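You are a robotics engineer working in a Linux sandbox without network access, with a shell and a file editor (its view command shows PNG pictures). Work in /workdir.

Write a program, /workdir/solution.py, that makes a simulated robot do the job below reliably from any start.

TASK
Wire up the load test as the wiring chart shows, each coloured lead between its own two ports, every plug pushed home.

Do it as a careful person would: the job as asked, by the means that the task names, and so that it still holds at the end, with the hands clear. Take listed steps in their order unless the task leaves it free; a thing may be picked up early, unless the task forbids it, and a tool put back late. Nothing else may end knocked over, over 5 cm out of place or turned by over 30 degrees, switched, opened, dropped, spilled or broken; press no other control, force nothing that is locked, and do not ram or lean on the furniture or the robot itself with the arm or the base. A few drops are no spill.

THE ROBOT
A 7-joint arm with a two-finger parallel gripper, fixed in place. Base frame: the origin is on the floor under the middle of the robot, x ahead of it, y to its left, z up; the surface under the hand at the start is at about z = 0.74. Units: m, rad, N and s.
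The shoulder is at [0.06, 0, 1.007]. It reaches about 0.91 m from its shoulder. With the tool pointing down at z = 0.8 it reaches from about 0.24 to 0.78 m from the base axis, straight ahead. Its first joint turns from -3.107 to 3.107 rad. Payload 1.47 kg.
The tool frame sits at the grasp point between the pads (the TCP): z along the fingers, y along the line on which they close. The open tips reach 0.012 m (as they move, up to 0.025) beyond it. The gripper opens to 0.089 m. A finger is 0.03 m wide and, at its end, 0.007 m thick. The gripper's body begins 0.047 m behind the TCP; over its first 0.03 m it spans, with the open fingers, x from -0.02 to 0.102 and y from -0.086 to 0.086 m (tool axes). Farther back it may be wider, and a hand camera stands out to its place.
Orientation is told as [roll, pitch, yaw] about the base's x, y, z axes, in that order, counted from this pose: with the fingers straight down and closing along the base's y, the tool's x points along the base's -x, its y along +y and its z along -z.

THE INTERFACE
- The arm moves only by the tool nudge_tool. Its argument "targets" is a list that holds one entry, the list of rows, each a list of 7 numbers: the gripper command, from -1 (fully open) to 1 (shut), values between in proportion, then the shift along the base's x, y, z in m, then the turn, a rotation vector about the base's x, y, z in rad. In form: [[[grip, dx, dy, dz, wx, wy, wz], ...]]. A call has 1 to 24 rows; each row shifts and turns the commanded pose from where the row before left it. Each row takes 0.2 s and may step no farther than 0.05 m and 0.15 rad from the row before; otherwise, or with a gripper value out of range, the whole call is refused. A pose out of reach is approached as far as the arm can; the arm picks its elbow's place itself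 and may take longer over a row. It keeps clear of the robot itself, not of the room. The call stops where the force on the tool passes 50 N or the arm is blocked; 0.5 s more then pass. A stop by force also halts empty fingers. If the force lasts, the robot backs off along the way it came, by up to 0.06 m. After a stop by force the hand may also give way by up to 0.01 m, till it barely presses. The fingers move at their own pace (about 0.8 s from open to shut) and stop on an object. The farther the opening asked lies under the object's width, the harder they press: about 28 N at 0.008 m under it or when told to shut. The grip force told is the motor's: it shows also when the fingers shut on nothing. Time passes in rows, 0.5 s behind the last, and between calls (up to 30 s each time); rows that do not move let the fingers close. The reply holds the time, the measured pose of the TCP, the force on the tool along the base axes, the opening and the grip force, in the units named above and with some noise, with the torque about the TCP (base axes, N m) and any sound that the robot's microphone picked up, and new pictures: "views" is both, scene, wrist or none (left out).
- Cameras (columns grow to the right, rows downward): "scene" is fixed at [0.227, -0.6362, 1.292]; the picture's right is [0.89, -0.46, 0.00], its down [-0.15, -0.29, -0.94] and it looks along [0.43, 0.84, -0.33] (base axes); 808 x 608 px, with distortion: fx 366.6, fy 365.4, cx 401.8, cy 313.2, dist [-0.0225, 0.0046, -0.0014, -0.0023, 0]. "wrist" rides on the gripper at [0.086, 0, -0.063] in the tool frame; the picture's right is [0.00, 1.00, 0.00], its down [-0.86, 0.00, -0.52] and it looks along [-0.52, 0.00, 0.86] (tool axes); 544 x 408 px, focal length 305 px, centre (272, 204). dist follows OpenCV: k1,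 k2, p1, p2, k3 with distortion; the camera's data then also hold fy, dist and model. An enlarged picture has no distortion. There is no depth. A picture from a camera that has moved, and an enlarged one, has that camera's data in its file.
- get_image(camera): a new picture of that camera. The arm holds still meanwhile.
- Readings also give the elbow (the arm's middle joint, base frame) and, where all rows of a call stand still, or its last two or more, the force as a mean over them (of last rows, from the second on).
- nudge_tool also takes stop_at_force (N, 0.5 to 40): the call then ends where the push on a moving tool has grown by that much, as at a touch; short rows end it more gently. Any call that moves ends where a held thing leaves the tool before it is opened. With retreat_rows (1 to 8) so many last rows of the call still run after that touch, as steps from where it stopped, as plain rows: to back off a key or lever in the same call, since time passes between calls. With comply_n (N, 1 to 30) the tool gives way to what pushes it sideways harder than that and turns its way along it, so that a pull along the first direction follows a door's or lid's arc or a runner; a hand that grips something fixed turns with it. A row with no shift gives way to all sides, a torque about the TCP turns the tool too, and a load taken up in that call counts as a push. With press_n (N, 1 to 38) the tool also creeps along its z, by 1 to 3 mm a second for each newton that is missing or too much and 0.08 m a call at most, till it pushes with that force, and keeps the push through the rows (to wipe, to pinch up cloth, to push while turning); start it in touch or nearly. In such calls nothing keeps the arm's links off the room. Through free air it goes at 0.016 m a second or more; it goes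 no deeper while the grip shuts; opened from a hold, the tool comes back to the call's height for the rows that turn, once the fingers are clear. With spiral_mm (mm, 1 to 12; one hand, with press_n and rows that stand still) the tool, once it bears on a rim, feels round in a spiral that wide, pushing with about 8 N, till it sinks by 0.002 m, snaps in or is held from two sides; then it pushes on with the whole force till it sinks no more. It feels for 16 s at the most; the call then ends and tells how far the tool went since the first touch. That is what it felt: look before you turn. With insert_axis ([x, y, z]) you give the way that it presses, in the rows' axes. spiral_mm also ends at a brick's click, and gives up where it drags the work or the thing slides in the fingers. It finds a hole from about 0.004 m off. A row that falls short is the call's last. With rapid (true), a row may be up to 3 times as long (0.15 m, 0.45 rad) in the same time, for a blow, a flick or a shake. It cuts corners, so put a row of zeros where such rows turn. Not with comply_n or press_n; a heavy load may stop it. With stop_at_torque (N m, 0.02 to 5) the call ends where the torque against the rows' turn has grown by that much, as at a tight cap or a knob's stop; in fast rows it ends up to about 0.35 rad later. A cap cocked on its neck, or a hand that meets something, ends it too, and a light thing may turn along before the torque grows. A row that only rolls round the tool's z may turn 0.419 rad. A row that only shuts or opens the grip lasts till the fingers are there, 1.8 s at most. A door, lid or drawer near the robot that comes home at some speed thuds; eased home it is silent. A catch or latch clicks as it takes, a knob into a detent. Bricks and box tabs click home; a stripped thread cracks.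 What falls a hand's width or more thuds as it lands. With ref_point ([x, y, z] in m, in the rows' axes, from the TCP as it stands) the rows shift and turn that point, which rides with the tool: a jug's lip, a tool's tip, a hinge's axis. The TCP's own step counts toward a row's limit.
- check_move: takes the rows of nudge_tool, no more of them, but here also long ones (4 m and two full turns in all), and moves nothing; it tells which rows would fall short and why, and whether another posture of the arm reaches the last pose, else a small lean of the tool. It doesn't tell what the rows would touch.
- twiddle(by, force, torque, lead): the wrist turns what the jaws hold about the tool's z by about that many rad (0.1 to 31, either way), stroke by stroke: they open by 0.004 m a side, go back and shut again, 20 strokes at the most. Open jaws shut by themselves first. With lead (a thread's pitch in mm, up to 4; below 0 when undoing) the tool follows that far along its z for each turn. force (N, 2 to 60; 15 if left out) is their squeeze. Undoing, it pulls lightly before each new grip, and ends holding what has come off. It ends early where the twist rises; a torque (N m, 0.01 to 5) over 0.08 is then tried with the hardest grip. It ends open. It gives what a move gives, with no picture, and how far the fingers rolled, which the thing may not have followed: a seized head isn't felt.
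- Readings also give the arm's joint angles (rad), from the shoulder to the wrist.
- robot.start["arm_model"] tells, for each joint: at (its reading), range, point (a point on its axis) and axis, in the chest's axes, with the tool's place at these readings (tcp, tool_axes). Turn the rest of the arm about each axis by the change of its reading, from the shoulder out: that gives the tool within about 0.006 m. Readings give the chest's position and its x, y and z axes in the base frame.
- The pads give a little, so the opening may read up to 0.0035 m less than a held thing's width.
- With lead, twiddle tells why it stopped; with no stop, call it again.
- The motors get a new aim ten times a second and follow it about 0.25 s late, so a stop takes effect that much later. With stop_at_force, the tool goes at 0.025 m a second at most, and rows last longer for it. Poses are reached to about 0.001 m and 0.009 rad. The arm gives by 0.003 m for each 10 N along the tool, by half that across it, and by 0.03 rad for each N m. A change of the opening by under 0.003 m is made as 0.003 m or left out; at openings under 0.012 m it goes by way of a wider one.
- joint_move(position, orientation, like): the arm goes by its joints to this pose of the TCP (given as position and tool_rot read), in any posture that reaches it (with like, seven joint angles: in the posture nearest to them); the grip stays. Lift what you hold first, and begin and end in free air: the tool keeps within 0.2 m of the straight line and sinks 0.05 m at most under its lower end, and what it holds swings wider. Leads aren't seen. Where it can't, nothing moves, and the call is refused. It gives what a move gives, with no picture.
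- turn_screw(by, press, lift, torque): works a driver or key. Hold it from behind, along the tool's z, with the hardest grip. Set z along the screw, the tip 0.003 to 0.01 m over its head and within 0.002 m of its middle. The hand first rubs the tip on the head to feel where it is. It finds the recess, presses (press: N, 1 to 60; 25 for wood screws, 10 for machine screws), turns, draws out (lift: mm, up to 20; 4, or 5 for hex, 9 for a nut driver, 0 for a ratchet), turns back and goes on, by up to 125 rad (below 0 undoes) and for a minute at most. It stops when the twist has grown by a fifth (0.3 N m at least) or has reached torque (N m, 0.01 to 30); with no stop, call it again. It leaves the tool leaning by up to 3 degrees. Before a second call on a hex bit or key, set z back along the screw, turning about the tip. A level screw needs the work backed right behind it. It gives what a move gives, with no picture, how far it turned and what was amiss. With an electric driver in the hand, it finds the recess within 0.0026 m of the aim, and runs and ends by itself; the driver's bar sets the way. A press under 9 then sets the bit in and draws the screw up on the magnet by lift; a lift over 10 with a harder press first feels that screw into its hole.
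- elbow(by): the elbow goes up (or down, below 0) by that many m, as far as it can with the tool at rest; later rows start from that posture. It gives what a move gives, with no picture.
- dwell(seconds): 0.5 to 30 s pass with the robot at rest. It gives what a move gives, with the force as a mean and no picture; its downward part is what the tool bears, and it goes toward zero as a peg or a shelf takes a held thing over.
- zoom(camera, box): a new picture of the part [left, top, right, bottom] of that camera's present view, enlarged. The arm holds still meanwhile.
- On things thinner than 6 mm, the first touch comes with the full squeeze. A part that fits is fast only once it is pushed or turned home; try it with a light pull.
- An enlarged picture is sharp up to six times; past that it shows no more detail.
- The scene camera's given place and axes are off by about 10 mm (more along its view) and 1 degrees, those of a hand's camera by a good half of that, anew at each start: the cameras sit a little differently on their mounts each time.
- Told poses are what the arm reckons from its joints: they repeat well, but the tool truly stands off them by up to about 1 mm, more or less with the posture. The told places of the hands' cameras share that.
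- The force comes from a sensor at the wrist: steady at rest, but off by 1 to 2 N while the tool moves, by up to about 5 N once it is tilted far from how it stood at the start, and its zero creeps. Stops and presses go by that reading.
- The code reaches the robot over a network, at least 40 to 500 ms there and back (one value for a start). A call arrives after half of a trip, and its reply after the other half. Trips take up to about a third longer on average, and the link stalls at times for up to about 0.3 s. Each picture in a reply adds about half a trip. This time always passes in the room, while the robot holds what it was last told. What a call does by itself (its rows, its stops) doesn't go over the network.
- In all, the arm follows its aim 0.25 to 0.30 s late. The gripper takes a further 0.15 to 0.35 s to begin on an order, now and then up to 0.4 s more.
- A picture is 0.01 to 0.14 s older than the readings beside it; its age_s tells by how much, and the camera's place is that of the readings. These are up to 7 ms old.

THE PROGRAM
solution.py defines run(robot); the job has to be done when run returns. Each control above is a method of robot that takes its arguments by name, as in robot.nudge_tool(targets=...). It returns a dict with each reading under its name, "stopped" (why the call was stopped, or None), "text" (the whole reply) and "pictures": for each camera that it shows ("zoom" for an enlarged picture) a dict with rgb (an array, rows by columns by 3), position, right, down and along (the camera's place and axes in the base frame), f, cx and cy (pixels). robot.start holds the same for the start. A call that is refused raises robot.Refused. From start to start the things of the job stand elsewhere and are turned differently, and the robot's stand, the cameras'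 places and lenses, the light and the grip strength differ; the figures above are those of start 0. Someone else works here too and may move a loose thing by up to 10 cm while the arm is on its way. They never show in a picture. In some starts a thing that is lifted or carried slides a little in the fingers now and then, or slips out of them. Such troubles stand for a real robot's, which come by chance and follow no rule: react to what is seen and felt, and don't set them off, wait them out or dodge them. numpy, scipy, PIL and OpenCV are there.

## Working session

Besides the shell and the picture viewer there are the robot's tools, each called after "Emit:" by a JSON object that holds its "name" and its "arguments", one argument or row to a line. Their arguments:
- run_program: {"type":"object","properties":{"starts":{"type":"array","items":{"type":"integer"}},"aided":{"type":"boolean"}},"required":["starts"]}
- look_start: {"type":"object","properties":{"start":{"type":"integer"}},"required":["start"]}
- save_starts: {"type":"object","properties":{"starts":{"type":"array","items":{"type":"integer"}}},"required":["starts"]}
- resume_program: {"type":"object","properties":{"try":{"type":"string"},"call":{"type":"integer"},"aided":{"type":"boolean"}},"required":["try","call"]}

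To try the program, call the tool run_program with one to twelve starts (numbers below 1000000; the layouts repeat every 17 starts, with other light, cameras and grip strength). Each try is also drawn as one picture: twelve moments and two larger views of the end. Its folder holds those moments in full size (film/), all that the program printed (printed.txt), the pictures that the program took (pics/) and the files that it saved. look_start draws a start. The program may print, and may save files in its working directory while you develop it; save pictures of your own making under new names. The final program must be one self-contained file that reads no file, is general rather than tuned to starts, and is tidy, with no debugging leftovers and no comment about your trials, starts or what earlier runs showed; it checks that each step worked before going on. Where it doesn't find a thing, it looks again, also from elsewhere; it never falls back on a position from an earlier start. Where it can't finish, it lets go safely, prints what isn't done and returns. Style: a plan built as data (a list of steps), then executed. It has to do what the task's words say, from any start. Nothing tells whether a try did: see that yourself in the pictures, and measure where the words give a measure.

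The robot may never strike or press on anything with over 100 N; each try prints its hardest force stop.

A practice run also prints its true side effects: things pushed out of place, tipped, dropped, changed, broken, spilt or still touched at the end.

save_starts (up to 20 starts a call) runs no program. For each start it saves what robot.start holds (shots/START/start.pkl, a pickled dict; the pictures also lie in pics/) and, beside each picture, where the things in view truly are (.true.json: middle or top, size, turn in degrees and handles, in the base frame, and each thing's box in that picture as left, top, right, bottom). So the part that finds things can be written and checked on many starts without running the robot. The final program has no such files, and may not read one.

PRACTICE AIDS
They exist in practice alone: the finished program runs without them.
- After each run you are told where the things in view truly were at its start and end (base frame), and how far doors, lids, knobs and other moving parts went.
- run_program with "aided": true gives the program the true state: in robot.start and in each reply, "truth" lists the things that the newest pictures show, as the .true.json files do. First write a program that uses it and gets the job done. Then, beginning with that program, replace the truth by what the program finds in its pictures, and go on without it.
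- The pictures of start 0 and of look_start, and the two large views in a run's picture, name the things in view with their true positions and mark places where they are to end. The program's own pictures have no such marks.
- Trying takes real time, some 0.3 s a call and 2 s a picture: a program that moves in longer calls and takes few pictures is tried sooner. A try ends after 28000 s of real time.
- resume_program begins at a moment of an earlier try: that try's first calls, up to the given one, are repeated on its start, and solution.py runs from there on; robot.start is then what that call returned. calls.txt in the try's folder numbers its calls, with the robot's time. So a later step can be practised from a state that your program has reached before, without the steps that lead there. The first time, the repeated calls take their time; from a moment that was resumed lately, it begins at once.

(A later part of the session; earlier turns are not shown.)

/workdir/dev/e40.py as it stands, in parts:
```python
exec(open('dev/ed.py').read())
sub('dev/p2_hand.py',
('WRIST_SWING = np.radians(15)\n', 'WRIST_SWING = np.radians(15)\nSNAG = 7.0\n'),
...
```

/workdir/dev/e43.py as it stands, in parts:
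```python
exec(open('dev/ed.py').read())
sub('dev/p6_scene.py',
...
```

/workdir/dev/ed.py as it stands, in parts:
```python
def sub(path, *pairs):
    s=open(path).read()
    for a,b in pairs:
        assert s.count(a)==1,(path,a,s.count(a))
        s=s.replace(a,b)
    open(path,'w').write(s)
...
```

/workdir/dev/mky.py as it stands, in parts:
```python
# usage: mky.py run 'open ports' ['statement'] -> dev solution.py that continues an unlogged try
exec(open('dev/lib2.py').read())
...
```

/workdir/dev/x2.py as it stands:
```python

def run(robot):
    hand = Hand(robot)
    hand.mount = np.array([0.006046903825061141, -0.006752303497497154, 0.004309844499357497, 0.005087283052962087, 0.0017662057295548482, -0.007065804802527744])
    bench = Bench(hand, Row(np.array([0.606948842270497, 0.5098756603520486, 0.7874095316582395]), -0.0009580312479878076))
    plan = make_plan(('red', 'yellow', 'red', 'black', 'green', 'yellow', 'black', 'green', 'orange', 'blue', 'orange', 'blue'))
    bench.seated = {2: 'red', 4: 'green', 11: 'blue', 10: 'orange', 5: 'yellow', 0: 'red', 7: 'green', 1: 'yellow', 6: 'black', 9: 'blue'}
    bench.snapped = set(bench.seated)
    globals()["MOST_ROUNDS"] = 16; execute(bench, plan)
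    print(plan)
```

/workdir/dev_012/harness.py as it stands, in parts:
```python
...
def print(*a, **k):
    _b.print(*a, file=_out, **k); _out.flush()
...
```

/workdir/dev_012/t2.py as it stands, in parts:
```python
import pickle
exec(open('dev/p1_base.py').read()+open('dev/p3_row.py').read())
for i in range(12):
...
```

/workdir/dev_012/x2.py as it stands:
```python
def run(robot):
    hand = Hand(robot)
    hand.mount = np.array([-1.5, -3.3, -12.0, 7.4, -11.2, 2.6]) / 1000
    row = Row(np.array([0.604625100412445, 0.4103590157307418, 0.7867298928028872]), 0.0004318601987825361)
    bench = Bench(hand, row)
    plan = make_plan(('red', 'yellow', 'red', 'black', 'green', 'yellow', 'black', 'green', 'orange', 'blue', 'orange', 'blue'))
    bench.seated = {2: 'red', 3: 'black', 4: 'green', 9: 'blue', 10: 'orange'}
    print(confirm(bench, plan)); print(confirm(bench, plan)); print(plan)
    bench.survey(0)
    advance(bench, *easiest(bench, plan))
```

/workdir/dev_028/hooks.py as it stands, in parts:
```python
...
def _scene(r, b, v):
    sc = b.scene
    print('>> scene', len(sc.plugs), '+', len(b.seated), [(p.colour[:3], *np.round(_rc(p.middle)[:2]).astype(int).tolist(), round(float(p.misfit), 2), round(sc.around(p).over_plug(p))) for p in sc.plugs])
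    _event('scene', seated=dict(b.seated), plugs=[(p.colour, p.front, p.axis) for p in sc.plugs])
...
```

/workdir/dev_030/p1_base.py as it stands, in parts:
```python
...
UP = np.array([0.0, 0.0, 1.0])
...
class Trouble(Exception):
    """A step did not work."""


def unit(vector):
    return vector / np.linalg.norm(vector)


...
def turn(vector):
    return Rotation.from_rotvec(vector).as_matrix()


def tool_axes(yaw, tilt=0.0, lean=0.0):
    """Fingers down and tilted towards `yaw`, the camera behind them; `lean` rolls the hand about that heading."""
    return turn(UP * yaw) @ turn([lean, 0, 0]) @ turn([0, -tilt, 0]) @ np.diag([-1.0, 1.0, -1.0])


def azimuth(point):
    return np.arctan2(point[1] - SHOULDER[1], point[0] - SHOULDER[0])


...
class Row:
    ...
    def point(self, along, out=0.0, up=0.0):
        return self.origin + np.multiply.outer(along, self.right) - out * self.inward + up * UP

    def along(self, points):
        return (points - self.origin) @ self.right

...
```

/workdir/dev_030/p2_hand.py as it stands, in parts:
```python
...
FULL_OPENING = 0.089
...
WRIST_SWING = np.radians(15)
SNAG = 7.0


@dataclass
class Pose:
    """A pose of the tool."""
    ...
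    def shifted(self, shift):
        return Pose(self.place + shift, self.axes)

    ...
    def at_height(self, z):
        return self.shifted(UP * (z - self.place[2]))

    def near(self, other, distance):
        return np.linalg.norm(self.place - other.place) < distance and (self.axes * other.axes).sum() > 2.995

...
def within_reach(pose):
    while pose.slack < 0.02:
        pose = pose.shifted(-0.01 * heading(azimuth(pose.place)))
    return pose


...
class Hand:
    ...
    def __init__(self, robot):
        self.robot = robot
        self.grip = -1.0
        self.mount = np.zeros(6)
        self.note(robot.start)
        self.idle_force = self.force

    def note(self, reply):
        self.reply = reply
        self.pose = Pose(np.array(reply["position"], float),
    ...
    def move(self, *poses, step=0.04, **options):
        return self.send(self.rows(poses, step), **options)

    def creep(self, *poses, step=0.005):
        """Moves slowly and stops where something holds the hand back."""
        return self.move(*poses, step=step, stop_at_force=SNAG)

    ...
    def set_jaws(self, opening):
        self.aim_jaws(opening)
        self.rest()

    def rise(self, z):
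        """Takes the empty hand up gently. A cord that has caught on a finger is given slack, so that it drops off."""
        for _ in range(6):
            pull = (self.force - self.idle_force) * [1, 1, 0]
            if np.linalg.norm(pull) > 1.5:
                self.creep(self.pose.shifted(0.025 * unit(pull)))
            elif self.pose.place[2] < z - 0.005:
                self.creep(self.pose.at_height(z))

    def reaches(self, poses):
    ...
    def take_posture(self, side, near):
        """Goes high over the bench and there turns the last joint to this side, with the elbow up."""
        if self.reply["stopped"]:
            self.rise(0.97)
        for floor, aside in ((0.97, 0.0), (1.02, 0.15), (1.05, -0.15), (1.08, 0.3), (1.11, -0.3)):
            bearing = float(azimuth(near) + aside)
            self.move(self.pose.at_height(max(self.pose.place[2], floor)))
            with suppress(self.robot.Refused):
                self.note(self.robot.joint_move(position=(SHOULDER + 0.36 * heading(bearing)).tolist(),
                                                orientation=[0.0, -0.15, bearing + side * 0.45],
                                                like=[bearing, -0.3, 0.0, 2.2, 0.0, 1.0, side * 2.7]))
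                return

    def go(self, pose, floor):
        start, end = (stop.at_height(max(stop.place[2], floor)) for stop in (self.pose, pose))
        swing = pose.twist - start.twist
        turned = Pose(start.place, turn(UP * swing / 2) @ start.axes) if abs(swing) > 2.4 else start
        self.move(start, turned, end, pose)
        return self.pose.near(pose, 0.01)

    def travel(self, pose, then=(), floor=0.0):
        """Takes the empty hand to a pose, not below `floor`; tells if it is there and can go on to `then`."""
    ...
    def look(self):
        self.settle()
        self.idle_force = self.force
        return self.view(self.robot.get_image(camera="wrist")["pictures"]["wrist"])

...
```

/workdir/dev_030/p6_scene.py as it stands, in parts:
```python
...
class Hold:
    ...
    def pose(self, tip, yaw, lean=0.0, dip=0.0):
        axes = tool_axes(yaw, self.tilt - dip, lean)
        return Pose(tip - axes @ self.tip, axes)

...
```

```bash
cd /workdir && cat > dev/t63.py <<'E'
# closings of the jaws on the bench: touch height against what followed
import glob,re,numpy as np
R=[]
for f in sorted(glob.glob('runs/02[5-9]*/out.txt')+glob.glob('runs/03*/out.txt')):
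    L=open(f).read().split('\n')
    for i,l in enumerate(L):
        if l.startswith('>> touch'):
            t=float(l.split()[-1])
            for m in L[i+1:i+3]:
                g=re.search(r'\[(\d+)\] t=(\S+) nudge \[0. 0. 0.\] .*F\[(.*?)\] o(\S+) g(\S+)',m)
                p=re.search(r't=(\S+) .* F\[(.*?)\] o(\S+)',L[i-1])
                if g and p and float(g.group(4))<float(p.group(3))-0.001:
                    R.append((t,f.split('/')[1],g.group(1),round(float(g.group(2))-float(p.group(1)),1),p.group(2),g.group(3),p.group(3),g.group(4),'STOP' if 'passed' in m else '')); break
print(len(R))
for r in sorted(R):
    if r[0]>1.5 or r[-1] or max(map(abs,eval(r[5])))>6: print(*r)
E
python dev/t63.py
```

```text
537
0.9 028_start68 773 1.2 -0.7, -0.7, 5.4 -3.2, 1.7, 6.7 0.0141 0.0032 
1.6 025_start64 953 1.8 -0.6, -1.0, 0.6 -1.0, -0.7, -0.3 0.02 0.0127 
1.6 030_start27 474 1.4 0.2, -0.2, -0.1 0.2, -0.5, -0.4 0.0204 0.0125 
1.7 030_start27 123 1.5 0.1, -0.1, 0.0 0.0, 0.0, -0.2 0.0204 0.0125 
1.7 030_start27 185 1.5 0.1, 0.1, 0.0 -0.1, -0.4, 0.2 0.02 0.0125 
1.7 030_start27 538 1.7 0.5, -0.6, -0.3 0.6, -0.7, 0.0 0.02 0.0125 
1.7 030_start27 63 1.6 0.1, 0.0, -0.1 -0.2, 0.4, 0.0 0.02 0.0125 
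1.8 025_start60 185 1.6 -0.1, 0.0, -0.4 -0.2, -0.1, -0.2 0.02 0.0125 
1.8 030_start27 434 1.6 0.5, -0.3, -0.3 0.5, -0.1, -0.4 0.02 0.0125 
1.8 030_start27 725 1.4 0.0, -0.6, -0.2 0.6, -0.7, -0.5 0.0196 0.0125 
1.9 025_start57 1423 1.3 -0.1, 0.1, 0.4 -0.4, 0.0, -0.1 0.0136 0.0 
2.1 025_start57 182 1.5 0.6, -0.2, 0.3 1.0, -0.2, 0.1 0.0196 0.0123 
2.3 028_start68 437 4.6 -2.5, 0.2, 0.9 0.2, 0.7, 0.3 0.0195 0.0125 
2.4 025_start57 696 1.2 1.0, 2.1, 2.0 1.6, 1.3, 4.6 0.0203 0.0123 
2.5 028_start73 430 1.8 1.7, -0.9, 1.5 2.6, -1.3, 1.2 0.0204 0.0124 
2.6 028_start74 368 1.4 0.0, 0.1, 1.1 -0.4, 0.3, 3.6 0.0199 0.0124 
2.6 030_start32 976 1.4 1.3, 2.4, 1.7 -0.6, 0.8, 1.4 0.0199 0.0128 
2.7 028_start77 1068 6.4 0.6, 1.6, 2.9 2.6, 3.3, 8.5 0.0207 0.0087 
2.7 028_start78 761 1.5 1.4, 0.1, 1.1 1.3, -0.4, 1.2 0.0143 0.0051 
2.9 028_start78 915 1.7 0.7, -0.4, 1.4 -0.6, -0.2, 1.4 0.0197 0.0129 
2.9 037_start95 1080 1.6 -0.2, -0.1, 0.9 -0.1, -0.1, 0.2 0.02 0.0123 
3.0 028_start77 1254 4.1 -0.4, 1.6, 1.8 -0.4, 2.1, 4.6 0.0204 0.0129 
3.0 030_start32 1065 1.4 0.4, 0.3, 0.8 1.2, 1.1, 0.3 0.0204 0.012 
3.1 025_start57 1017 1.2 -0.1, -0.1, 1.1 -0.3, 0.0, 0.2 0.0136 0.0 
3.2 025_start57 2095 1.5 0.8, -1.2, 0.5 0.6, -1.4, -0.1 0.014 0.0032 
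3.3 025_start58 656 1.2 -0.2, -0.3, 1.9 -1.0, 0.5, 1.0 0.0199 0.0123 
3.4 025_start57 1149 1.4 -0.5, 0.3, 2.0 -0.6, -0.4, 0.3 0.0203 0.0032 
3.4 025_start57 1706 1.3 -0.3, -0.4, 0.9 0.2, -0.9, -0.1 0.014 0.0 
3.5 025_start57 1115 1.3 0.4, -1.4, 1.9 -2.3, 1.5, 3.0 0.014 0.0028 
3.7 025_start57 1204 1.6 -0.8, -0.2, 1.4 1.0, 1.2, 0.9 0.014 0.0066 
3.7 025_start57 2035 1.3 -0.4, -1.1, 0.9 -0.3, -1.3, 0.0 0.0136 0.0 
3.8 025_start57 1483 1.3 -0.7, 0.0, 0.5 -0.7, -0.3, 0.2 0.014 0.0 
3.8 025_start57 1865 1.2 0.0, -1.2, 1.2 0.8, -1.3, 0.6 0.0136 0.0056 
3.8 025_start57 810 1.2 -0.2, 0.2, 2.4 0.0, 0.3, 0.6 0.014 0.0 
3.9 025_start57 1049 2.3 0.0, 0.3, 1.7 1.6, 1.5, 2.7 0.0203 0.0 
3.9 025_start57 1298 1.3 -0.4, -1.1, 1.0 -0.5, -0.6, 0.8 0.0136 0.0 
3.9 025_start57 1670 1.3 0.8, -0.6, 0.8 0.3, -0.4, 0.4 0.0143 0.0032 
3.9 025_start57 1933 1.3 0.1, -0.8, 0.7 -0.5, -0.6, 0.9 0.0143 0.0028 
4.0 025_start57 1640 1.5 -0.2, -0.8, 0.5 -0.1, -1.1, -0.2 0.0143 0.0 
4.0 025_start60 827 2.3 -0.6, -0.1, 0.9 -0.4, -0.2, 0.3 0.0203 0.0125 
4.0 028_start77 1211 5.8 1.1, 1.2, 1.8 0.7, 2.2, 2.2 0.0141 0.0051 
4.0 030_start32 705 1.2 0.1, 0.7, 1.4 0.8, 0.5, 0.2 0.0137 0.0013 
4.1 025_start57 1576 1.3 -0.1, -0.8, 0.3 -0.2, -0.7, -0.2 0.0136 0.0 
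4.1 028_start77 1327 1.3 -0.1, -1.0, 1.9 -1.3, 0.1, 1.3 0.0204 0.0123 
4.2 025_start57 1606 1.4 0.0, -0.9, 0.2 0.1, -1.2, -0.3 0.0136 0.0035 
4.2 027_start57 66 1.2 0.1, 1.0, 1.2 -0.2, -0.1, 0.9 0.0203 0.0123 
4.3 025_start57 1359 1.8 -0.9, 0.1, 2.1 0.2, -1.1, 2.2 0.014 0.0035 
4.3 025_start57 943 1.4 -0.4, -0.4, 0.3 0.3, 0.1, 0.2 0.0136 0.0032 
4.3 028_start77 674 1.5 -0.2, 0.9, 2.9 1.7, 2.8, 3.4 0.0204 0.0117 
4.4 025_start57 1007 1.5 -0.6, -0.2, 1.3 -0.2, -0.5, 0.6 0.0203 0.0 
4.4 025_start60 1003 1.4 -0.5, 0.3, 2.4 -0.4, 0.8, 2.4 0.0203 0.0127 
4.5 025_start57 1833 1.3 0.0, -1.1, 0.9 0.0, -0.9, 0.1 0.0143 0.0 
4.5 030_start97 631 1.3 -0.2, -1.1, 0.1 -1.6, -2.0, 3.7 0.0205 0.0119 
4.6 025_start57 1327 1.2 0.5, -0.4, 0.7 -0.3, -0.1, 0.2 0.0133 0.0 
4.6 025_start66 657 5.9 1.2, 1.6, 2.4 1.4, 1.4, 2.4 0.0204 0.0127 
4.6 030_start32 773 1.4 2.2, 0.7, 1.4 0.7, 1.2, 0.1 0.0204 0.0124 
4.7 025_start57 1899 1.5 -0.1, -1.2, 2.2 0.4, -1.2, 0.1 0.0136 0.0028 
4.8 025_start57 1513 1.5 -0.8, 0.3, 1.4 -1.0, -0.5, 1.9 0.014 0.0035 
4.9 025_start57 977 1.4 1.0, -1.8, 2.3 2.5, -2.1, 3.3 0.014 0.0 
4.9 027_start57 281 1.9 1.4, -0.5, 1.9 0.1, -0.1, 0.4 0.0136 0.0 
5.1 025_start60 703 1.7 -0.2, 2.9, 2.1 -1.4, 1.7, 3.4 0.0203 0.012 
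5.1 025_start60 881 1.5 0.8, 0.0, 3.4 -0.4, -0.3, 3.5 0.02 0.0125 
5.1 025_start62 751 2.2 0.6, -0.5, 2.8 0.2, -4.1, 5.0 0.0199 0.0124 
5.2 025_start57 1453 2.0 -0.2, 0.0, 2.4 -0.7, 0.2, 1.3 0.0136 0.0 
5.2 028_start78 797 1.5 -0.8, 0.5, 0.7 -0.8, 2.4, 4.5 0.0201 0.0031 
5.3 037_start95 762 1.5 1.3, 0.4, 2.6 0.5, 0.9, 0.8 0.014 0.0008 
5.4 025_start57 1967 1.9 -1.3, -1.1, 3.0 -2.3, 0.7, 2.2 0.014 0.0032 
5.5 025_start57 1797 1.5 -0.2, -0.8, 1.4 -1.2, 0.1, 1.0 0.014 0.0028 
5.7 028_start77 973 1.8 0.6, -0.3, 2.7 -1.9, 0.0, 5.6 0.0201 0.0111 STOP
5.9 025_start57 2001 1.3 -0.6, -1.1, 1.5 -1.9, 0.3, 2.4 0.014 0.0028 
```

```bash
cd /workdir && python - <<'E'
import numpy as np
def T(r): 
    L=[l.split() for l in open(f'runs/{r}/calls.txt') if l[0].isdigit()]
    return np.diff([0]+[float(l[1]) for l in L]),[l[3] for l in L]
a,n=T('031_start100')
for r in ('034','035','036','039','040','041'):
    b,_=T(r+'_start100')
    print(r,len(b),round(a[:len(b)].sum()-b.sum(),1),' '.join(f'{i+1}{n[i][0]}:{a[i]:.1f}/{b[i]:.1f}' for i in range(min(len(a),len(b))) if abs(a[i]-b[i])>0.15))
E
```

```text
034 784 0.0 
035 1200 1.8 837n:1.3/2.2 840n:1.3/1.5 852n:2.1/1.8 862n:1.9/1.7 865j:11.7/11.9 866n:3.4/4.1 874n:2.0/1.3 881n:1.5/1.7 883n:2.7/3.3 886n:1.6/2.5 895j:7.4/7.2 896n:2.4/1.7 899n:1.8/2.4 906n:2.2/1.9 908n:1.3/1.9 916n:1.5/1.7 917n:1.5/1.7 942n:1.2/1.4 956n:1.8/1.6 959n:2.6/1.9 969n:2.6/1.8 972n:8.2/7.4 1011n:2.0/1.5 1012n:2.1/3.3 1013n:1.9/1.7 1015n:1.3/2.2 1022j:7.1/6.9 1036n:1.7/1.5 1053n:1.7/1.5 1056j:6.9/7.2 1057n:2.3/2.1 1060n:1.6/1.8 1063n:1.8/2.0 1073n:2.5/1.7 1083n:2.0/1.2 1086n:1.5/1.3 1094n:1.7/1.9 1104n:1.7/1.5 1107n:1.9/1.6 1114n:1.7/2.3 1126n:2.2/1.7 1128n:1.5/1.3 1129n:2.3/5.5 1131n:2.0/1.6 1133n:2.5/1.4 1152n:1.7/1.5 1155n:1.6/1.8 1166n:1.5/1.9 1173n:1.3/1.5 1176n:2.7/1.5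 1179n:1.9/1.5
036 874 -0.4 837n:1.3/2.2 840n:1.3/1.5 852n:2.1/1.8 862n:1.9/1.7 865j:11.7/11.9 866n:3.4/4.1 874n:2.0/1.3
039 1295 1.3 1200g:0.1/-1.7 1212n:1.5/1.2 1219n:1.7/1.5 1239n:1.6/2.5 1242j:12.0/12.7 1246n:2.3/2.0 1248n:1.5/1.3 1249n:2.7/5.5 1251n:2.7/2.2 1253n:1.3/1.5 1271j:7.3/7.1 1275n:2.4/1.6 1278n:7.9/6.9 1288n:1.1/0.9 1290n:1.6/1.8 1292n:1.7/0.9
040 1448 7.6 1295n:0.9/-0.4 1297n:1.6/1.3 1299n:3.9/3.7 1300n:2.2/5.5 1301n:1.6/3.1 1303n:1.6/2.1 1307n:3.3/3.1 1309n:1.7/1.5 1313n:2.7/1.9 1316n:2.5/1.6 1319n:2.7/1.9 1322n:2.0/2.3 1326n:2.3/1.5 1329n:1.6/2.5 1332j:10.0/10.8 1333n:2.1/1.9 1337n:2.0/1.2 1349n:2.5/1.6 1352n:2.7/1.8 1359n:2.3/1.5 1362n:1.7/2.5 1365j:10.6/11.3 1366n:2.0/2.3 1369n:2.3/1.5 1371n:1.3/1.9 1372n:1.3/1.5 1376n:1.7/1.5 1381n:2.2/1.9 1384n:4.1/2.7 1386n:2.2/1.9 1393n:5.3/4.5 1394n:3.1/2.3 1397n:2.5/1.8 1400n:2.6/1.9 1407n:2.3/1.4 1410n:2.5/1.9 1413n:8.4/7.7 1421n:2.0/1.7 1425n:1.4/2.0 1428n:2.5/2.8 1429n:2.0/1.4 1433n:1.6/1.8 1437n:1.9/1.4 1444n:1.5/1.7
041 1519 5.5 1448n:1.9/-5.7 1464n:1.8/2.4 1467n:6.7/7.4 1478n:1.5/1.7 1485n:1.9/1.6 1488n:1.9/2.8 1491n:2.0/2.2 1501n:7.3/8.0 1511n:2.2/1.3
```

```bash
cd /workdir && cat > solution.py <<'E'
def run(robot):
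    print(robot.start["text"])
    print(robot.dwell(seconds=0.5)["text"])
    robot.get_image(camera="wrist"); robot.get_image(camera="scene")
E
sed -n 1535,1600p runs/031_start95/calls.txt | awk '{printf "%s:%.1f%s ", $1, $2-p, ($4=="nudge_tool"?"":substr($4,1,1)); p=$2}'; echo; python - <<'E'
import glob,re,numpy as np
for f in sorted(glob.glob('runs/02[8-9]*/out.txt')+glob.glob('runs/03*/out.txt')):
    t=[float(x) for x in re.findall(r'>> grasped dz (\S+)',open(f).read())]
    if t: print(f.split('/')[1][4:],np.round(np.percentile(t,[0,25,50,75,100]),1).tolist(), t[0])
E
```

```text
1535:2831.3d 1536:0.3g 1537:1.8 1538:1.2d 1539:0.2g 1540:1.7 1541:1.2d 1542:0.3g 1543:10.6j 1544:3.1 1545:0.2c 1546:2.7 1547:2.2 1548:1.0 1549:1.5 1550:2.7 1551:2.4 1552:2.2 1553:0.9 1554:1.3 1555:2.0 1556:3.2 1557:1.8 1558:1.3 1559:1.5 1560:1.8 1561:1.7 1562:1.9 1563:1.5 1564:1.7 1565:1.8 1566:1.3 1567:1.4 1568:1.4 1569:1.8 1570:1.3 1571:1.4 1572:1.4 1573:2.2 1574:1.4j 1575:1.2 1576:1.2d 1577:0.3g 1578:1.3 1579:1.3j 1580:1.2 1581:1.2d 1582:0.2g 1583:1.3 1584:1.3j 1585:1.1 1586:1.3d 1587:0.2g 1588:1.2 1589:1.6j 1590:1.2 1591:1.2d 1592:0.2g 1593:1.4 1594:1.5j 1595:1.3 1596:1.2d 1597:0.2g 1598:1.3 1599:1.5j 1600:1.3 
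start67 [-1.9, -1.9, -1.7, -1.5, -0.3] -1.5
start68 [0.6, 0.8, 1.0, 1.1, 2.3] 0.8
start71 [0.3, 0.3, 0.4, 0.4, 0.5] 0.5
start72 [1.0, 1.0, 1.1, 1.2, 1.3] 1.1
start73 [-0.1, 0.1, 0.1, 0.2, 2.5] -0.0
start74 [-0.5, -0.4, -0.2, -0.2, -0.1] -0.2
start76 [-0.2, 0.0, 0.1, 0.1, 0.2] 0.2
start77 [-2.2, 0.3, 0.4, 0.5, 3.0] 0.5
start78 [0.3, 0.3, 0.4, 0.5, 0.6] 0.5
start79 [-0.1, 0.1, 0.2, 0.2, 0.3] 0.3
start81 [-0.2, 0.2, 0.4, 0.4, 0.7] 0.4
start82 [0.5, 0.7, 0.7, 0.8, 0.8] 0.7
start23 [-0.6, -0.4, -0.4, -0.3, 0.6] -0.4
start27 [0.8, 1.5, 1.5, 1.7, 1.8] 1.7
start32 [0.2, 0.4, 0.5, 0.6, 4.6] 0.6
start67 [-1.6, -1.5, -1.5, -1.4, 0.0] -1.4
start97 [-0.5, -0.5, -0.3, -0.2, 0.0] -0.2
start100 [0.4, 0.6, 0.7, 0.7, 0.9] 0.9
start95 [-0.7, -0.5, -0.5, -0.4, 2.9] -0.5
```

Emit:
{"name": "resume_program", "arguments": {
  "try": "031_start95",
  "call": 1570
}}

```text
start 95: the program ran to its end; ended at 2898 s after 3 calls; force stops 0; side effects: wj orange lead is still touched; picture: runs/043_start95/film.png
truly, at the start (base frame, m): red lead middle [0.362, 0.158, 0.742]; red plug middle [0.464, 0.257, 0.746], turned -60.0 degrees; red plug middle [0.498, 0.198, 0.746], turned -60.0 degrees; yellow lead middle [0.394, 0.313, 0.742]; yellow plug middle [0.509, 0.355, 0.746], turned -61.0 degrees; yellow plug middle [0.542, 0.295, 0.746], turned -61.0 degrees; black lead middle [0.383, -0.044, 0.745]; black plug middle [0.519, 0.001, 0.746], turned -80.0 degrees; black plug middle [0.524, -0.07, 0.746], turned -88.0 degrees; green lead middle [0.389, 0.016, 0.742]; green plug middle [0.494, 0.112, 0.746], turned -61.0 degrees; green plug middle [0.527, 0.052, 0.746], turned -63.0 degrees; orange lead middle [0.342, -0.317, 0.742]; orange plug middle [0.467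, -0.247, 0.746], turned -75.0 degrees; orange plug middle [0.485, -0.313, 0.746], turned -75.0 degrees; blue lead middle [0.347, -0.111, 0.743]
truly, at the end (base frame, m): red lead middle [0.459, 0.336, 0.761]; red plug middle [0.592, 0.41, 0.786], turned -90.0 degrees; red plug middle [0.592, 0.265, 0.786], turned -90.0 degrees; yellow lead middle [0.477, 0.24, 0.764]; yellow plug middle [0.593, 0.36, 0.786], turned -90.0 degrees; yellow plug middle [0.592, 0.089, 0.786], turned -90.0 degrees; black lead middle [0.472, 0.097, 0.763]; black plug middle [0.592, 0.22, 0.786], turned -90.0 degrees; black plug middle [0.592, 0.047, 0.786], turned -90.0 degrees; green lead middle [0.472, 0.069, 0.761]; green plug middle [0.591, 0.175, 0.786], turned -90.0 degrees; green plug middle [0.592, 0.005, 0.786], turned -90.0 degrees; orange lead middle [0.545, -0.147, 0.861]; orange plug middle [0.592, -0.037, 0.786], turned 90.0 degrees; orange plug middle [0.591, -0.205, 0.787], turned -90.0 degrees; blue lead middle [0.487, -0.06, 0.762]
clock: 2896.2
position: [0.5757, -0.2424, 0.8969]
tool_rot: [-0.018, -0.059, 0.007]
contact_force: [-0.2, 1.0, -7.5]
torque: [-0.45, -0.11, 0.0]
opening: 0.088
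finger_force: 0.2
joint angles: [-2.69, -0.642, 2.042, 1.766, 0.668, 1.082, 2.267]
elbow: [0.2551, 0.043, 1.227]
joints allow a turn about the tool's z of: [0.873, -5.411]
chest position: [-0.0, -0.0002, 1.0071]
chest axes: [[1.0, 0.0, -0.0001], [0.0, 1.0, 0.0], [0.0001, 0.0, 1.0]]
stopped in row 3: the force on the tool changed by as much as was asked; the commanded pose now lies on the row's line, as far along as the tool got
clock: 2897.4
position: [0.5755, -0.2428, 0.8966]
tool_rot: [-0.007, -0.056, -0.002]
contact_force: [-0.5, 0.7, -7.9]
mean force: [-0.53, 0.68, -7.77]
torque: [-0.43, -0.15, 0.01]
opening: 0.088
finger_force: 0.1
joint angles: [-2.702, -0.646, 2.047, 1.756, 0.672, 1.098, 2.271]
elbow: [0.257, 0.0409, 1.226]
chest position: [-0.0, -0.0002, 1.0071]
chest axes: [[1.0, 0.0, -0.0001], [0.0, 1.0, 0.0], [0.0001, 0.0, 1.0]]
```

```bash
cd /workdir && ls runs/043_start95/pics | tail -6 && python - <<'E'
import cv2,glob,numpy as np
w=cv2.imread(sorted(glob.glob('runs/043_start95/pics/*_wrist.png'))[-1])[::-1,::-1]
f=cv2.imread(sorted(glob.glob('runs/043_start95/film/*'))[-1]); print(sorted(glob.glob('runs/043_start95/film/*')))
s=cv2.imread(sorted(glob.glob('runs/043_start95/pics/*_scene.png'))[-1])
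cv2.imwrite('v/a.png',np.hstack([cv2.resize(w,(810,608)),s]))
E
```

```text
1646_wrist.json
1646_wrist.png
1647_scene.json
1647_scene.png
['runs/043_start95/film/00_0s.png', 'runs/043_start95/film/01_52s.png', 'runs/043_start95/film/02_152s.png', 'runs/043_start95/film/03_255s.png', 'runs/043_start95/film/04_507s.png', 'runs/043_start95/film/05_776s.png', 'runs/043_start95/film/06_1063s.png', 'runs/043_start95/film/07_1314s.png', 'runs/043_start95/film/08_1808s.png', 'runs/043_start95/film/09_2222s.png', 'runs/043_start95/film/10_2879s.png', 'runs/043_start95/film/11_2898s.png']
```

View /workdir/v/a.png

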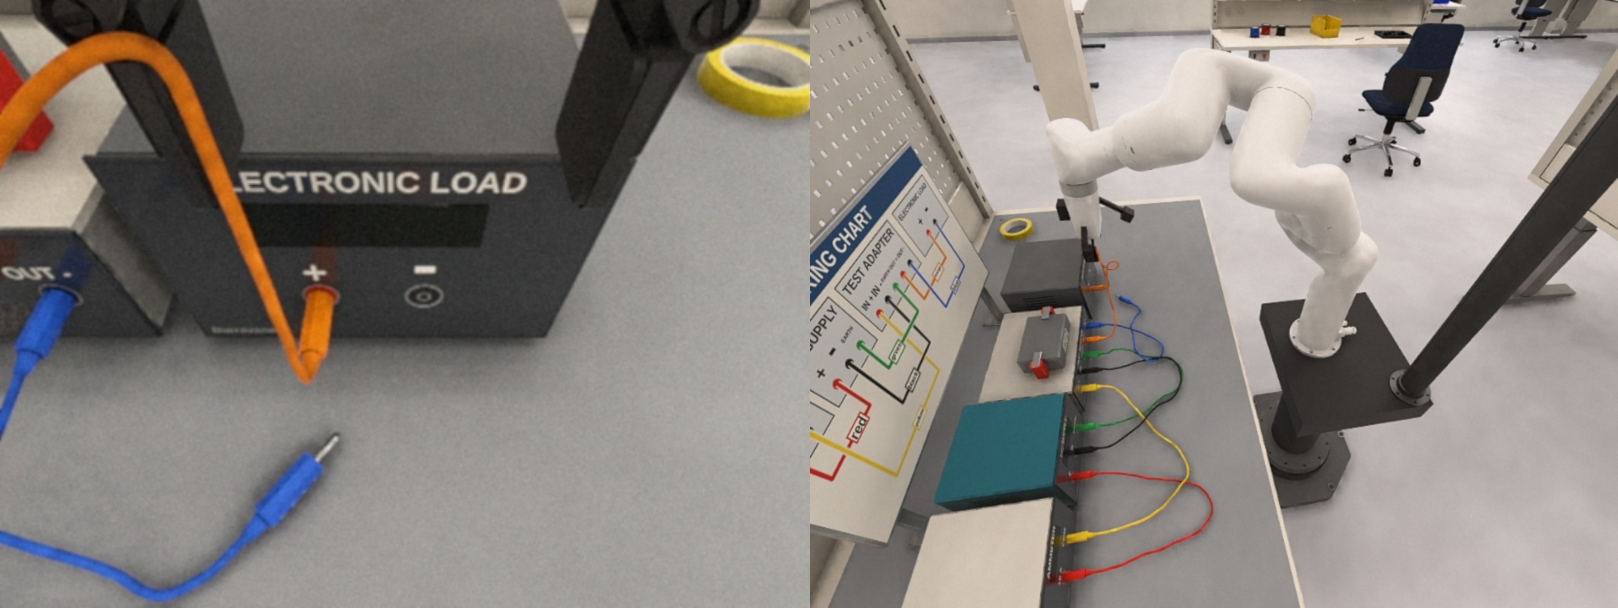

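```bash
cd /workdir && cat > dev/mkz.py <<'E'
# usage: mkz.py run 'open ports' file -> like mky, with the statements taken from a file
import sys,os,subprocess
body=open(sys.argv[3]).read().strip('\n').replace('\n','\n    ')
subprocess.run([sys.executable,'dev/mky.py',sys.argv[1],sys.argv[2],body],stdout=subprocess.DEVNULL)
os.system('python -m py_compile /workdir/solution.py')
E
cat > dev/s1.txt <<'E'
row = bench.row
hand.idle_force = np.zeros(3)
low = Pose(row.point(row.along(hand.pose.place) - 0.03, 0.09), tool_axes(row.yaw)).at_height(0.86)
hand.creep(low)
hand.look()
hand.creep(Pose(low.place, tool_axes(row.yaw, 0.85)))
hand.look()
hand.creep(hand.pose.at_height(0.99))
hand.look()
robot.get_image(camera="scene")
E
python dev/mkz.py 031_start95 '[11]' dev/s1.txt; cat dev/x2.py | head -8
cat > dev/sh.sh <<'E'
sed 's/stopped in row \([0-9]*\): the force on the tool/ROW\1/; s/; the commanded pose.*got//; s/(the readings.*measured one//; s/stop_at_force/saf/; s/mean force: \[[^]]*\]//; s/changed by as much as was asked/TOUCH/; s/stops so far.*//' runs/$1/out.txt | grep '^ *\[\|^>>\|Error\|TROUBLE\|STEP' | grep -v 'dwell\|get_image' | cut -c1-190
E
```

```text
def run(robot):
    print(robot.start["text"])
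    hand = Hand(robot)
    hand.mount = np.array([-0.0018255381872021655, -0.0015774775584924301, -0.016634429268672455, -0.0032850354613360735, 0.0024321768254805397, -0.0005106381038890239])
    bench = Bench(hand, Row(np.array([0.6028885552804261, 0.4107049668831678, 0.7877099365568652]), 0.00124921077481827))
    plan = make_plan(('red', 'yellow', 'red', 'black', 'green', 'yellow', 'black', 'green', 'orange', 'blue', 'orange', 'blue'))
    bench.seated = {0: 'red', 1: 'yellow', 2: 'red', 3: 'black', 4: 'green', 5: 'yellow', 6: 'black', 7: 'green', 8: 'orange', 9: 'blue', 10: 'orange'}
```

Emit:
{"name": "resume_program", "arguments": {
  "try": "031_start95",
  "call": 1570
}}

```text
start 95: the program ran to its end; ended at 2914 s after 11 calls; force stops 0; side effects: none; picture: runs/044_start95/film.png
truly, at the start (base frame, m): red lead middle [0.362, 0.158, 0.742]; red plug middle [0.464, 0.257, 0.746], turned -60.0 degrees; red plug middle [0.498, 0.198, 0.746], turned -60.0 degrees; yellow lead middle [0.394, 0.313, 0.742]; yellow plug middle [0.509, 0.355, 0.746], turned -61.0 degrees; yellow plug middle [0.542, 0.295, 0.746], turned -61.0 degrees; black lead middle [0.383, -0.044, 0.745]; black plug middle [0.519, 0.001, 0.746], turned -80.0 degrees; black plug middle [0.524, -0.07, 0.746], turned -88.0 degrees; green lead middle [0.389, 0.016, 0.742]; green plug middle [0.494, 0.112, 0.746], turned -61.0 degrees; green plug middle [0.527, 0.052, 0.746], turned -63.0 degrees; orange lead middle [0.342, -0.317, 0.742]; orange plug middle [0.467, -0.247, 0.746], turned -75.0 degrees; orange plug middle [0.485, -0.313, 0.746], turned -75.0 degrees; blue lead middle [0.347, -0.111, 0.743]
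truly, at the end (base frame, m): red lead middle [0.459, 0.336, 0.761]; red plug middle [0.592, 0.41, 0.786], turned -90.0 degrees; red plug middle [0.592, 0.265, 0.786], turned -90.0 degrees; yellow lead middle [0.477, 0.24, 0.764]; yellow plug middle [0.593, 0.36, 0.786], turned -90.0 degrees; yellow plug middle [0.592, 0.089, 0.786], turned -90.0 degrees; black lead middle [0.472, 0.097, 0.763]; black plug middle [0.592, 0.22, 0.786], turned -90.0 degrees; black plug middle [0.592, 0.047, 0.786], turned -90.0 degrees; green lead middle [0.472, 0.069, 0.761]; green plug middle [0.591, 0.175, 0.786], turned -90.0 degrees; green plug middle [0.592, 0.005, 0.786], turned -90.0 degrees; orange lead middle [0.488, -0.141, 0.794]; orange plug middle [0.592, -0.037, 0.786], turned 90.0 degrees; orange plug middle [0.591, -0.205, 0.786], turned -90.0 degrees; blue lead middle [0.487, -0.06, 0.762]
```

```bash
cd /workdir && bash dev/sh.sh 044_start95; cat > dev/t64.py <<'E'
import sys,glob,cv2,numpy as np,os
r,n=sys.argv[1],int(sys.argv[2])
fs=sorted(glob.glob(f'runs/{r}/pics/*.png'),key=lambda f:int(os.path.basename(f).split('_')[0]))[-n:]
T=[cv2.resize(cv2.imread(f) if 'scene' in f else cv2.imread(f)[::-1,::-1],(360,270)) for f in fs]
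while len(T)%4: T.append(T[0]*0)
cv2.imwrite('v/a.png',np.vstack([np.hstack(T[i:i+4]) for i in range(0,len(T),4)]))
E
python dev/t64.py 044_start95 4
```

```text
>> row [0.6028885552804261, 0.4107049668831678, 0.7877099365568652] 0.00124921077481827 mount [-1.8, -1.6, -16.6, -3.3, 2.4, -0.5]
   [1] t=2900.2 nudge [-62.   29.9 -36.9] {'saf': 7.0} -> [0.5132, -0.2125, 0.8617] [0.014, 0.009, -0.009] F[-0.1, 0.2, -1.2] o0.0888 g0.1 q7=2.272 ez=1.246 
   [4] t=2904.0 nudge [ 0.5  0.2 -1.7] {'saf': 7.0} -> [0.514, -0.2127, 0.8609] [-0.007, -0.85, 0.009] F[-0.8, 0.4, -0.2] o0.0888 g0.1 q7=0.876 ez=1.2921 
   [7] t=2911.0 nudge [  0.    0.  119.4] {'saf': 7.0} -> [0.5137, -0.2118, 0.9801] [-0.005, -0.846, 0.009] F[-0.2, 0.9, -0.8] o0.0888 g0.2 q7=1.696 ez=1.297 
   [8] t=2912.2 nudge [0.  0.  9.9] {'saf': 7.0} -> [0.5136, -0.2128, 0.9905] [-0.005, -0.846, 0.009] F[-0.3, 0.3, -0.5] o0.0888 g0.2 q7=1.799 ez=1.296 
[Step(port=0, colour='red', twin=2, done=False, shifts=0, setbacks=0, tries_here=0, presses=0), Step(port=1, colour='yellow', twin=5, done=False, shifts=0, setbacks=0, tries_here=0, presses=
```

View /workdir/v/a.png

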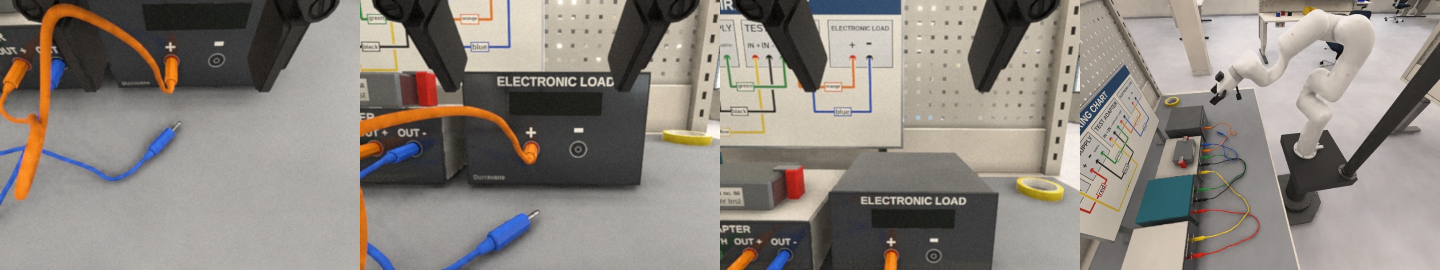

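```bash
cd /workdir && grep -n "CORD_LENGTH =" dev/p*.py; cat dev/ed.py; python - <<'E'
exec(open('dev/ed.py').read())
sub('dev/p1_base.py',
('''    """A step did not work."""
''','''    """A step did not work."""


class Stuck(Exception):
    """The hand cannot be got clear of the bench."""
'''))
sub('dev/p2_hand.py',
('''SNAG = 7.0
''','''SNAG = 7.0
TIPPINGS = (0.85, 0.0), (-0.6, 0.0), (0.3, 0.6), (0.3, -0.6)
'''),
('''    def near(self, other, distance):
''','''    def towards(self, other, part):
        spin = Rotation.from_matrix(other.axes @ self.axes.T).as_rotvec()
        return Pose(self.place + part * (other.place - self.place), turn(part * spin) @ self.axes)

    def near(self, other, distance):
'''),
('''        self.idle_force = self.force

    def note''','''        self.idle_force = self.force
        self.slack_place = self.pose.place

    def note'''),
('''        """Takes the empty hand up gently. A cord that has caught on a finger is given slack, so that it drops off."""
        for _ in range(6):
            pull = (self.force - self.idle_force) * [1, 1, 0]
            if np.linalg.norm(pull) > 1.5:
                self.creep(self.pose.shifted(0.025 * unit(pull)))
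            elif self.pose.place[2] < z - 0.005:
                self.creep(self.pose.at_height(z))
''','''        """Takes the empty hand up gently, giving way to a cord that pulls it aside; tells if it is there and free."""
        for _ in range(3):
            pull = (self.force - self.idle_force) * [1, 1, 0]
            if np.linalg.norm(pull) > 1.5:
                self.creep(self.pose.shifted(0.025 * unit(pull)))
            elif self.pose.place[2] < z - 0.005:
                self.creep(self.pose.at_height(z))
        return self.pose.place[2] > z - 0.01 and np.linalg.norm(self.force - self.idle_force) < 3.0

    def get_clear(self):
        """Takes the empty hand high up. A cord that hangs on a finger is given slack and tipped off it."""
        if self.rise(0.95):
            return
        yaw = azimuth(self.slack_place) + self.side * 0.35
        for opening, tipping in itertools.product((self.opening, 0.02, FULL_OPENING), TIPPINGS):
            self.creep(within_reach(Pose(self.slack_place, tool_axes(yaw))))
            self.set_jaws(opening)
            tipped = Pose(self.pose.place, tool_axes(yaw, *tipping))
            if not self.creep(tipped, tipped.at_height(0.99)) and self.pose.place[2] > 0.96:
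                if not self.creep(within_reach(Pose(self.pose.place, tool_axes(yaw)))):
                    return
        raise Stuck("a cord holds the hand")
'''),
('''        if self.reply["stopped"]:
            self.rise(0.97)
        for floor, aside in ((0.97, 0.0), (1.02, 0.15), (1.05, -0.15), (1.08, 0.3), (1.11, -0.3)):
            bearing = float(azimuth(near) + aside)
            self.move(self.pose.at_height(max(self.pose.place[2], floor)))
''','''        for floor, aside in ((0.97, 0.0), (1.02, 0.15), (1.05, -0.15), (1.08, 0.3), (1.11, -0.3)):
            bearing = float(azimuth(near) + aside)
            raised = self.pose.at_height(max(self.pose.place[2], floor))
            if self.reply["stopped"] or self.move(raised) or self.pose.place[2] < 0.93:
                self.get_clear()
'''),
('''        turned = Pose(start.place, turn(UP * swing / 2) @ start.axes) if abs(swing) > 2.4 else start
        self.move(start, turned, end, pose)
''','''        turned = Pose(start.place, turn(UP * swing / 2) @ start.axes) if abs(swing) > 2.4 else start
        if self.reply["stopped"]:
            return False
        self.move(start, turned, end, pose)
'''))
E
grep -n "take_posture\|\.rise(\|\.travel(" dev/p[3-8]*.py
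```

```text
dev/p5_see.py:72:CORD_LENGTH = 0.46
def sub(path, *pairs):
    s=open(path).read()
    for a,b in pairs:
        assert s.count(a)==1,(path,a,s.count(a))
        s=s.replace(a,b)
    open(path,'w').write(s)
def between(path,a,b):
    s=open(path).read(); i=s.index(a); return s[i:s.index(b,i) if b else None]
dev/p3_row.py:54:            hand.travel(Pose(place, tool_axes(bearing, 0.6)).at_height(height))
dev/p4_cal.py:68:            if hand.travel(pose):
dev/p5_see.py:61:        hand.travel(looking_at(row.point(along, -CHART_BEHIND, 0.25), distance, axes))
dev/p7_job.py:60:        hand.travel(within_reach(Pose(eye - axes @ CAMERA_PLACE, axes)), floor=0.93)
dev/p7_job.py:113:        if not hand.travel(aside, then=[hover, *route], floor=0.85):
dev/p7_job.py:185:            hand.rise(0.86)
dev/p7_job.py:187:        hand.rise(0.95)
dev/p7_job.py:304:        if not self.hand.travel(above, then=[pose.shifted(0.025 * self.row.inward)], floor=0.93):
dev/p7_job.py:362:        if not any(hand.travel(grasp.shifted(UP * HOVER), stops, floor=0.85) for stops in ([grasp, goal], [grasp])):
dev/p8_plan.py:130:        hand.take_posture(hand.side, hand.pose.place)
dev/p8_plan.py:134:        hand.take_posture(hand.side, hand.pose.place)
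```

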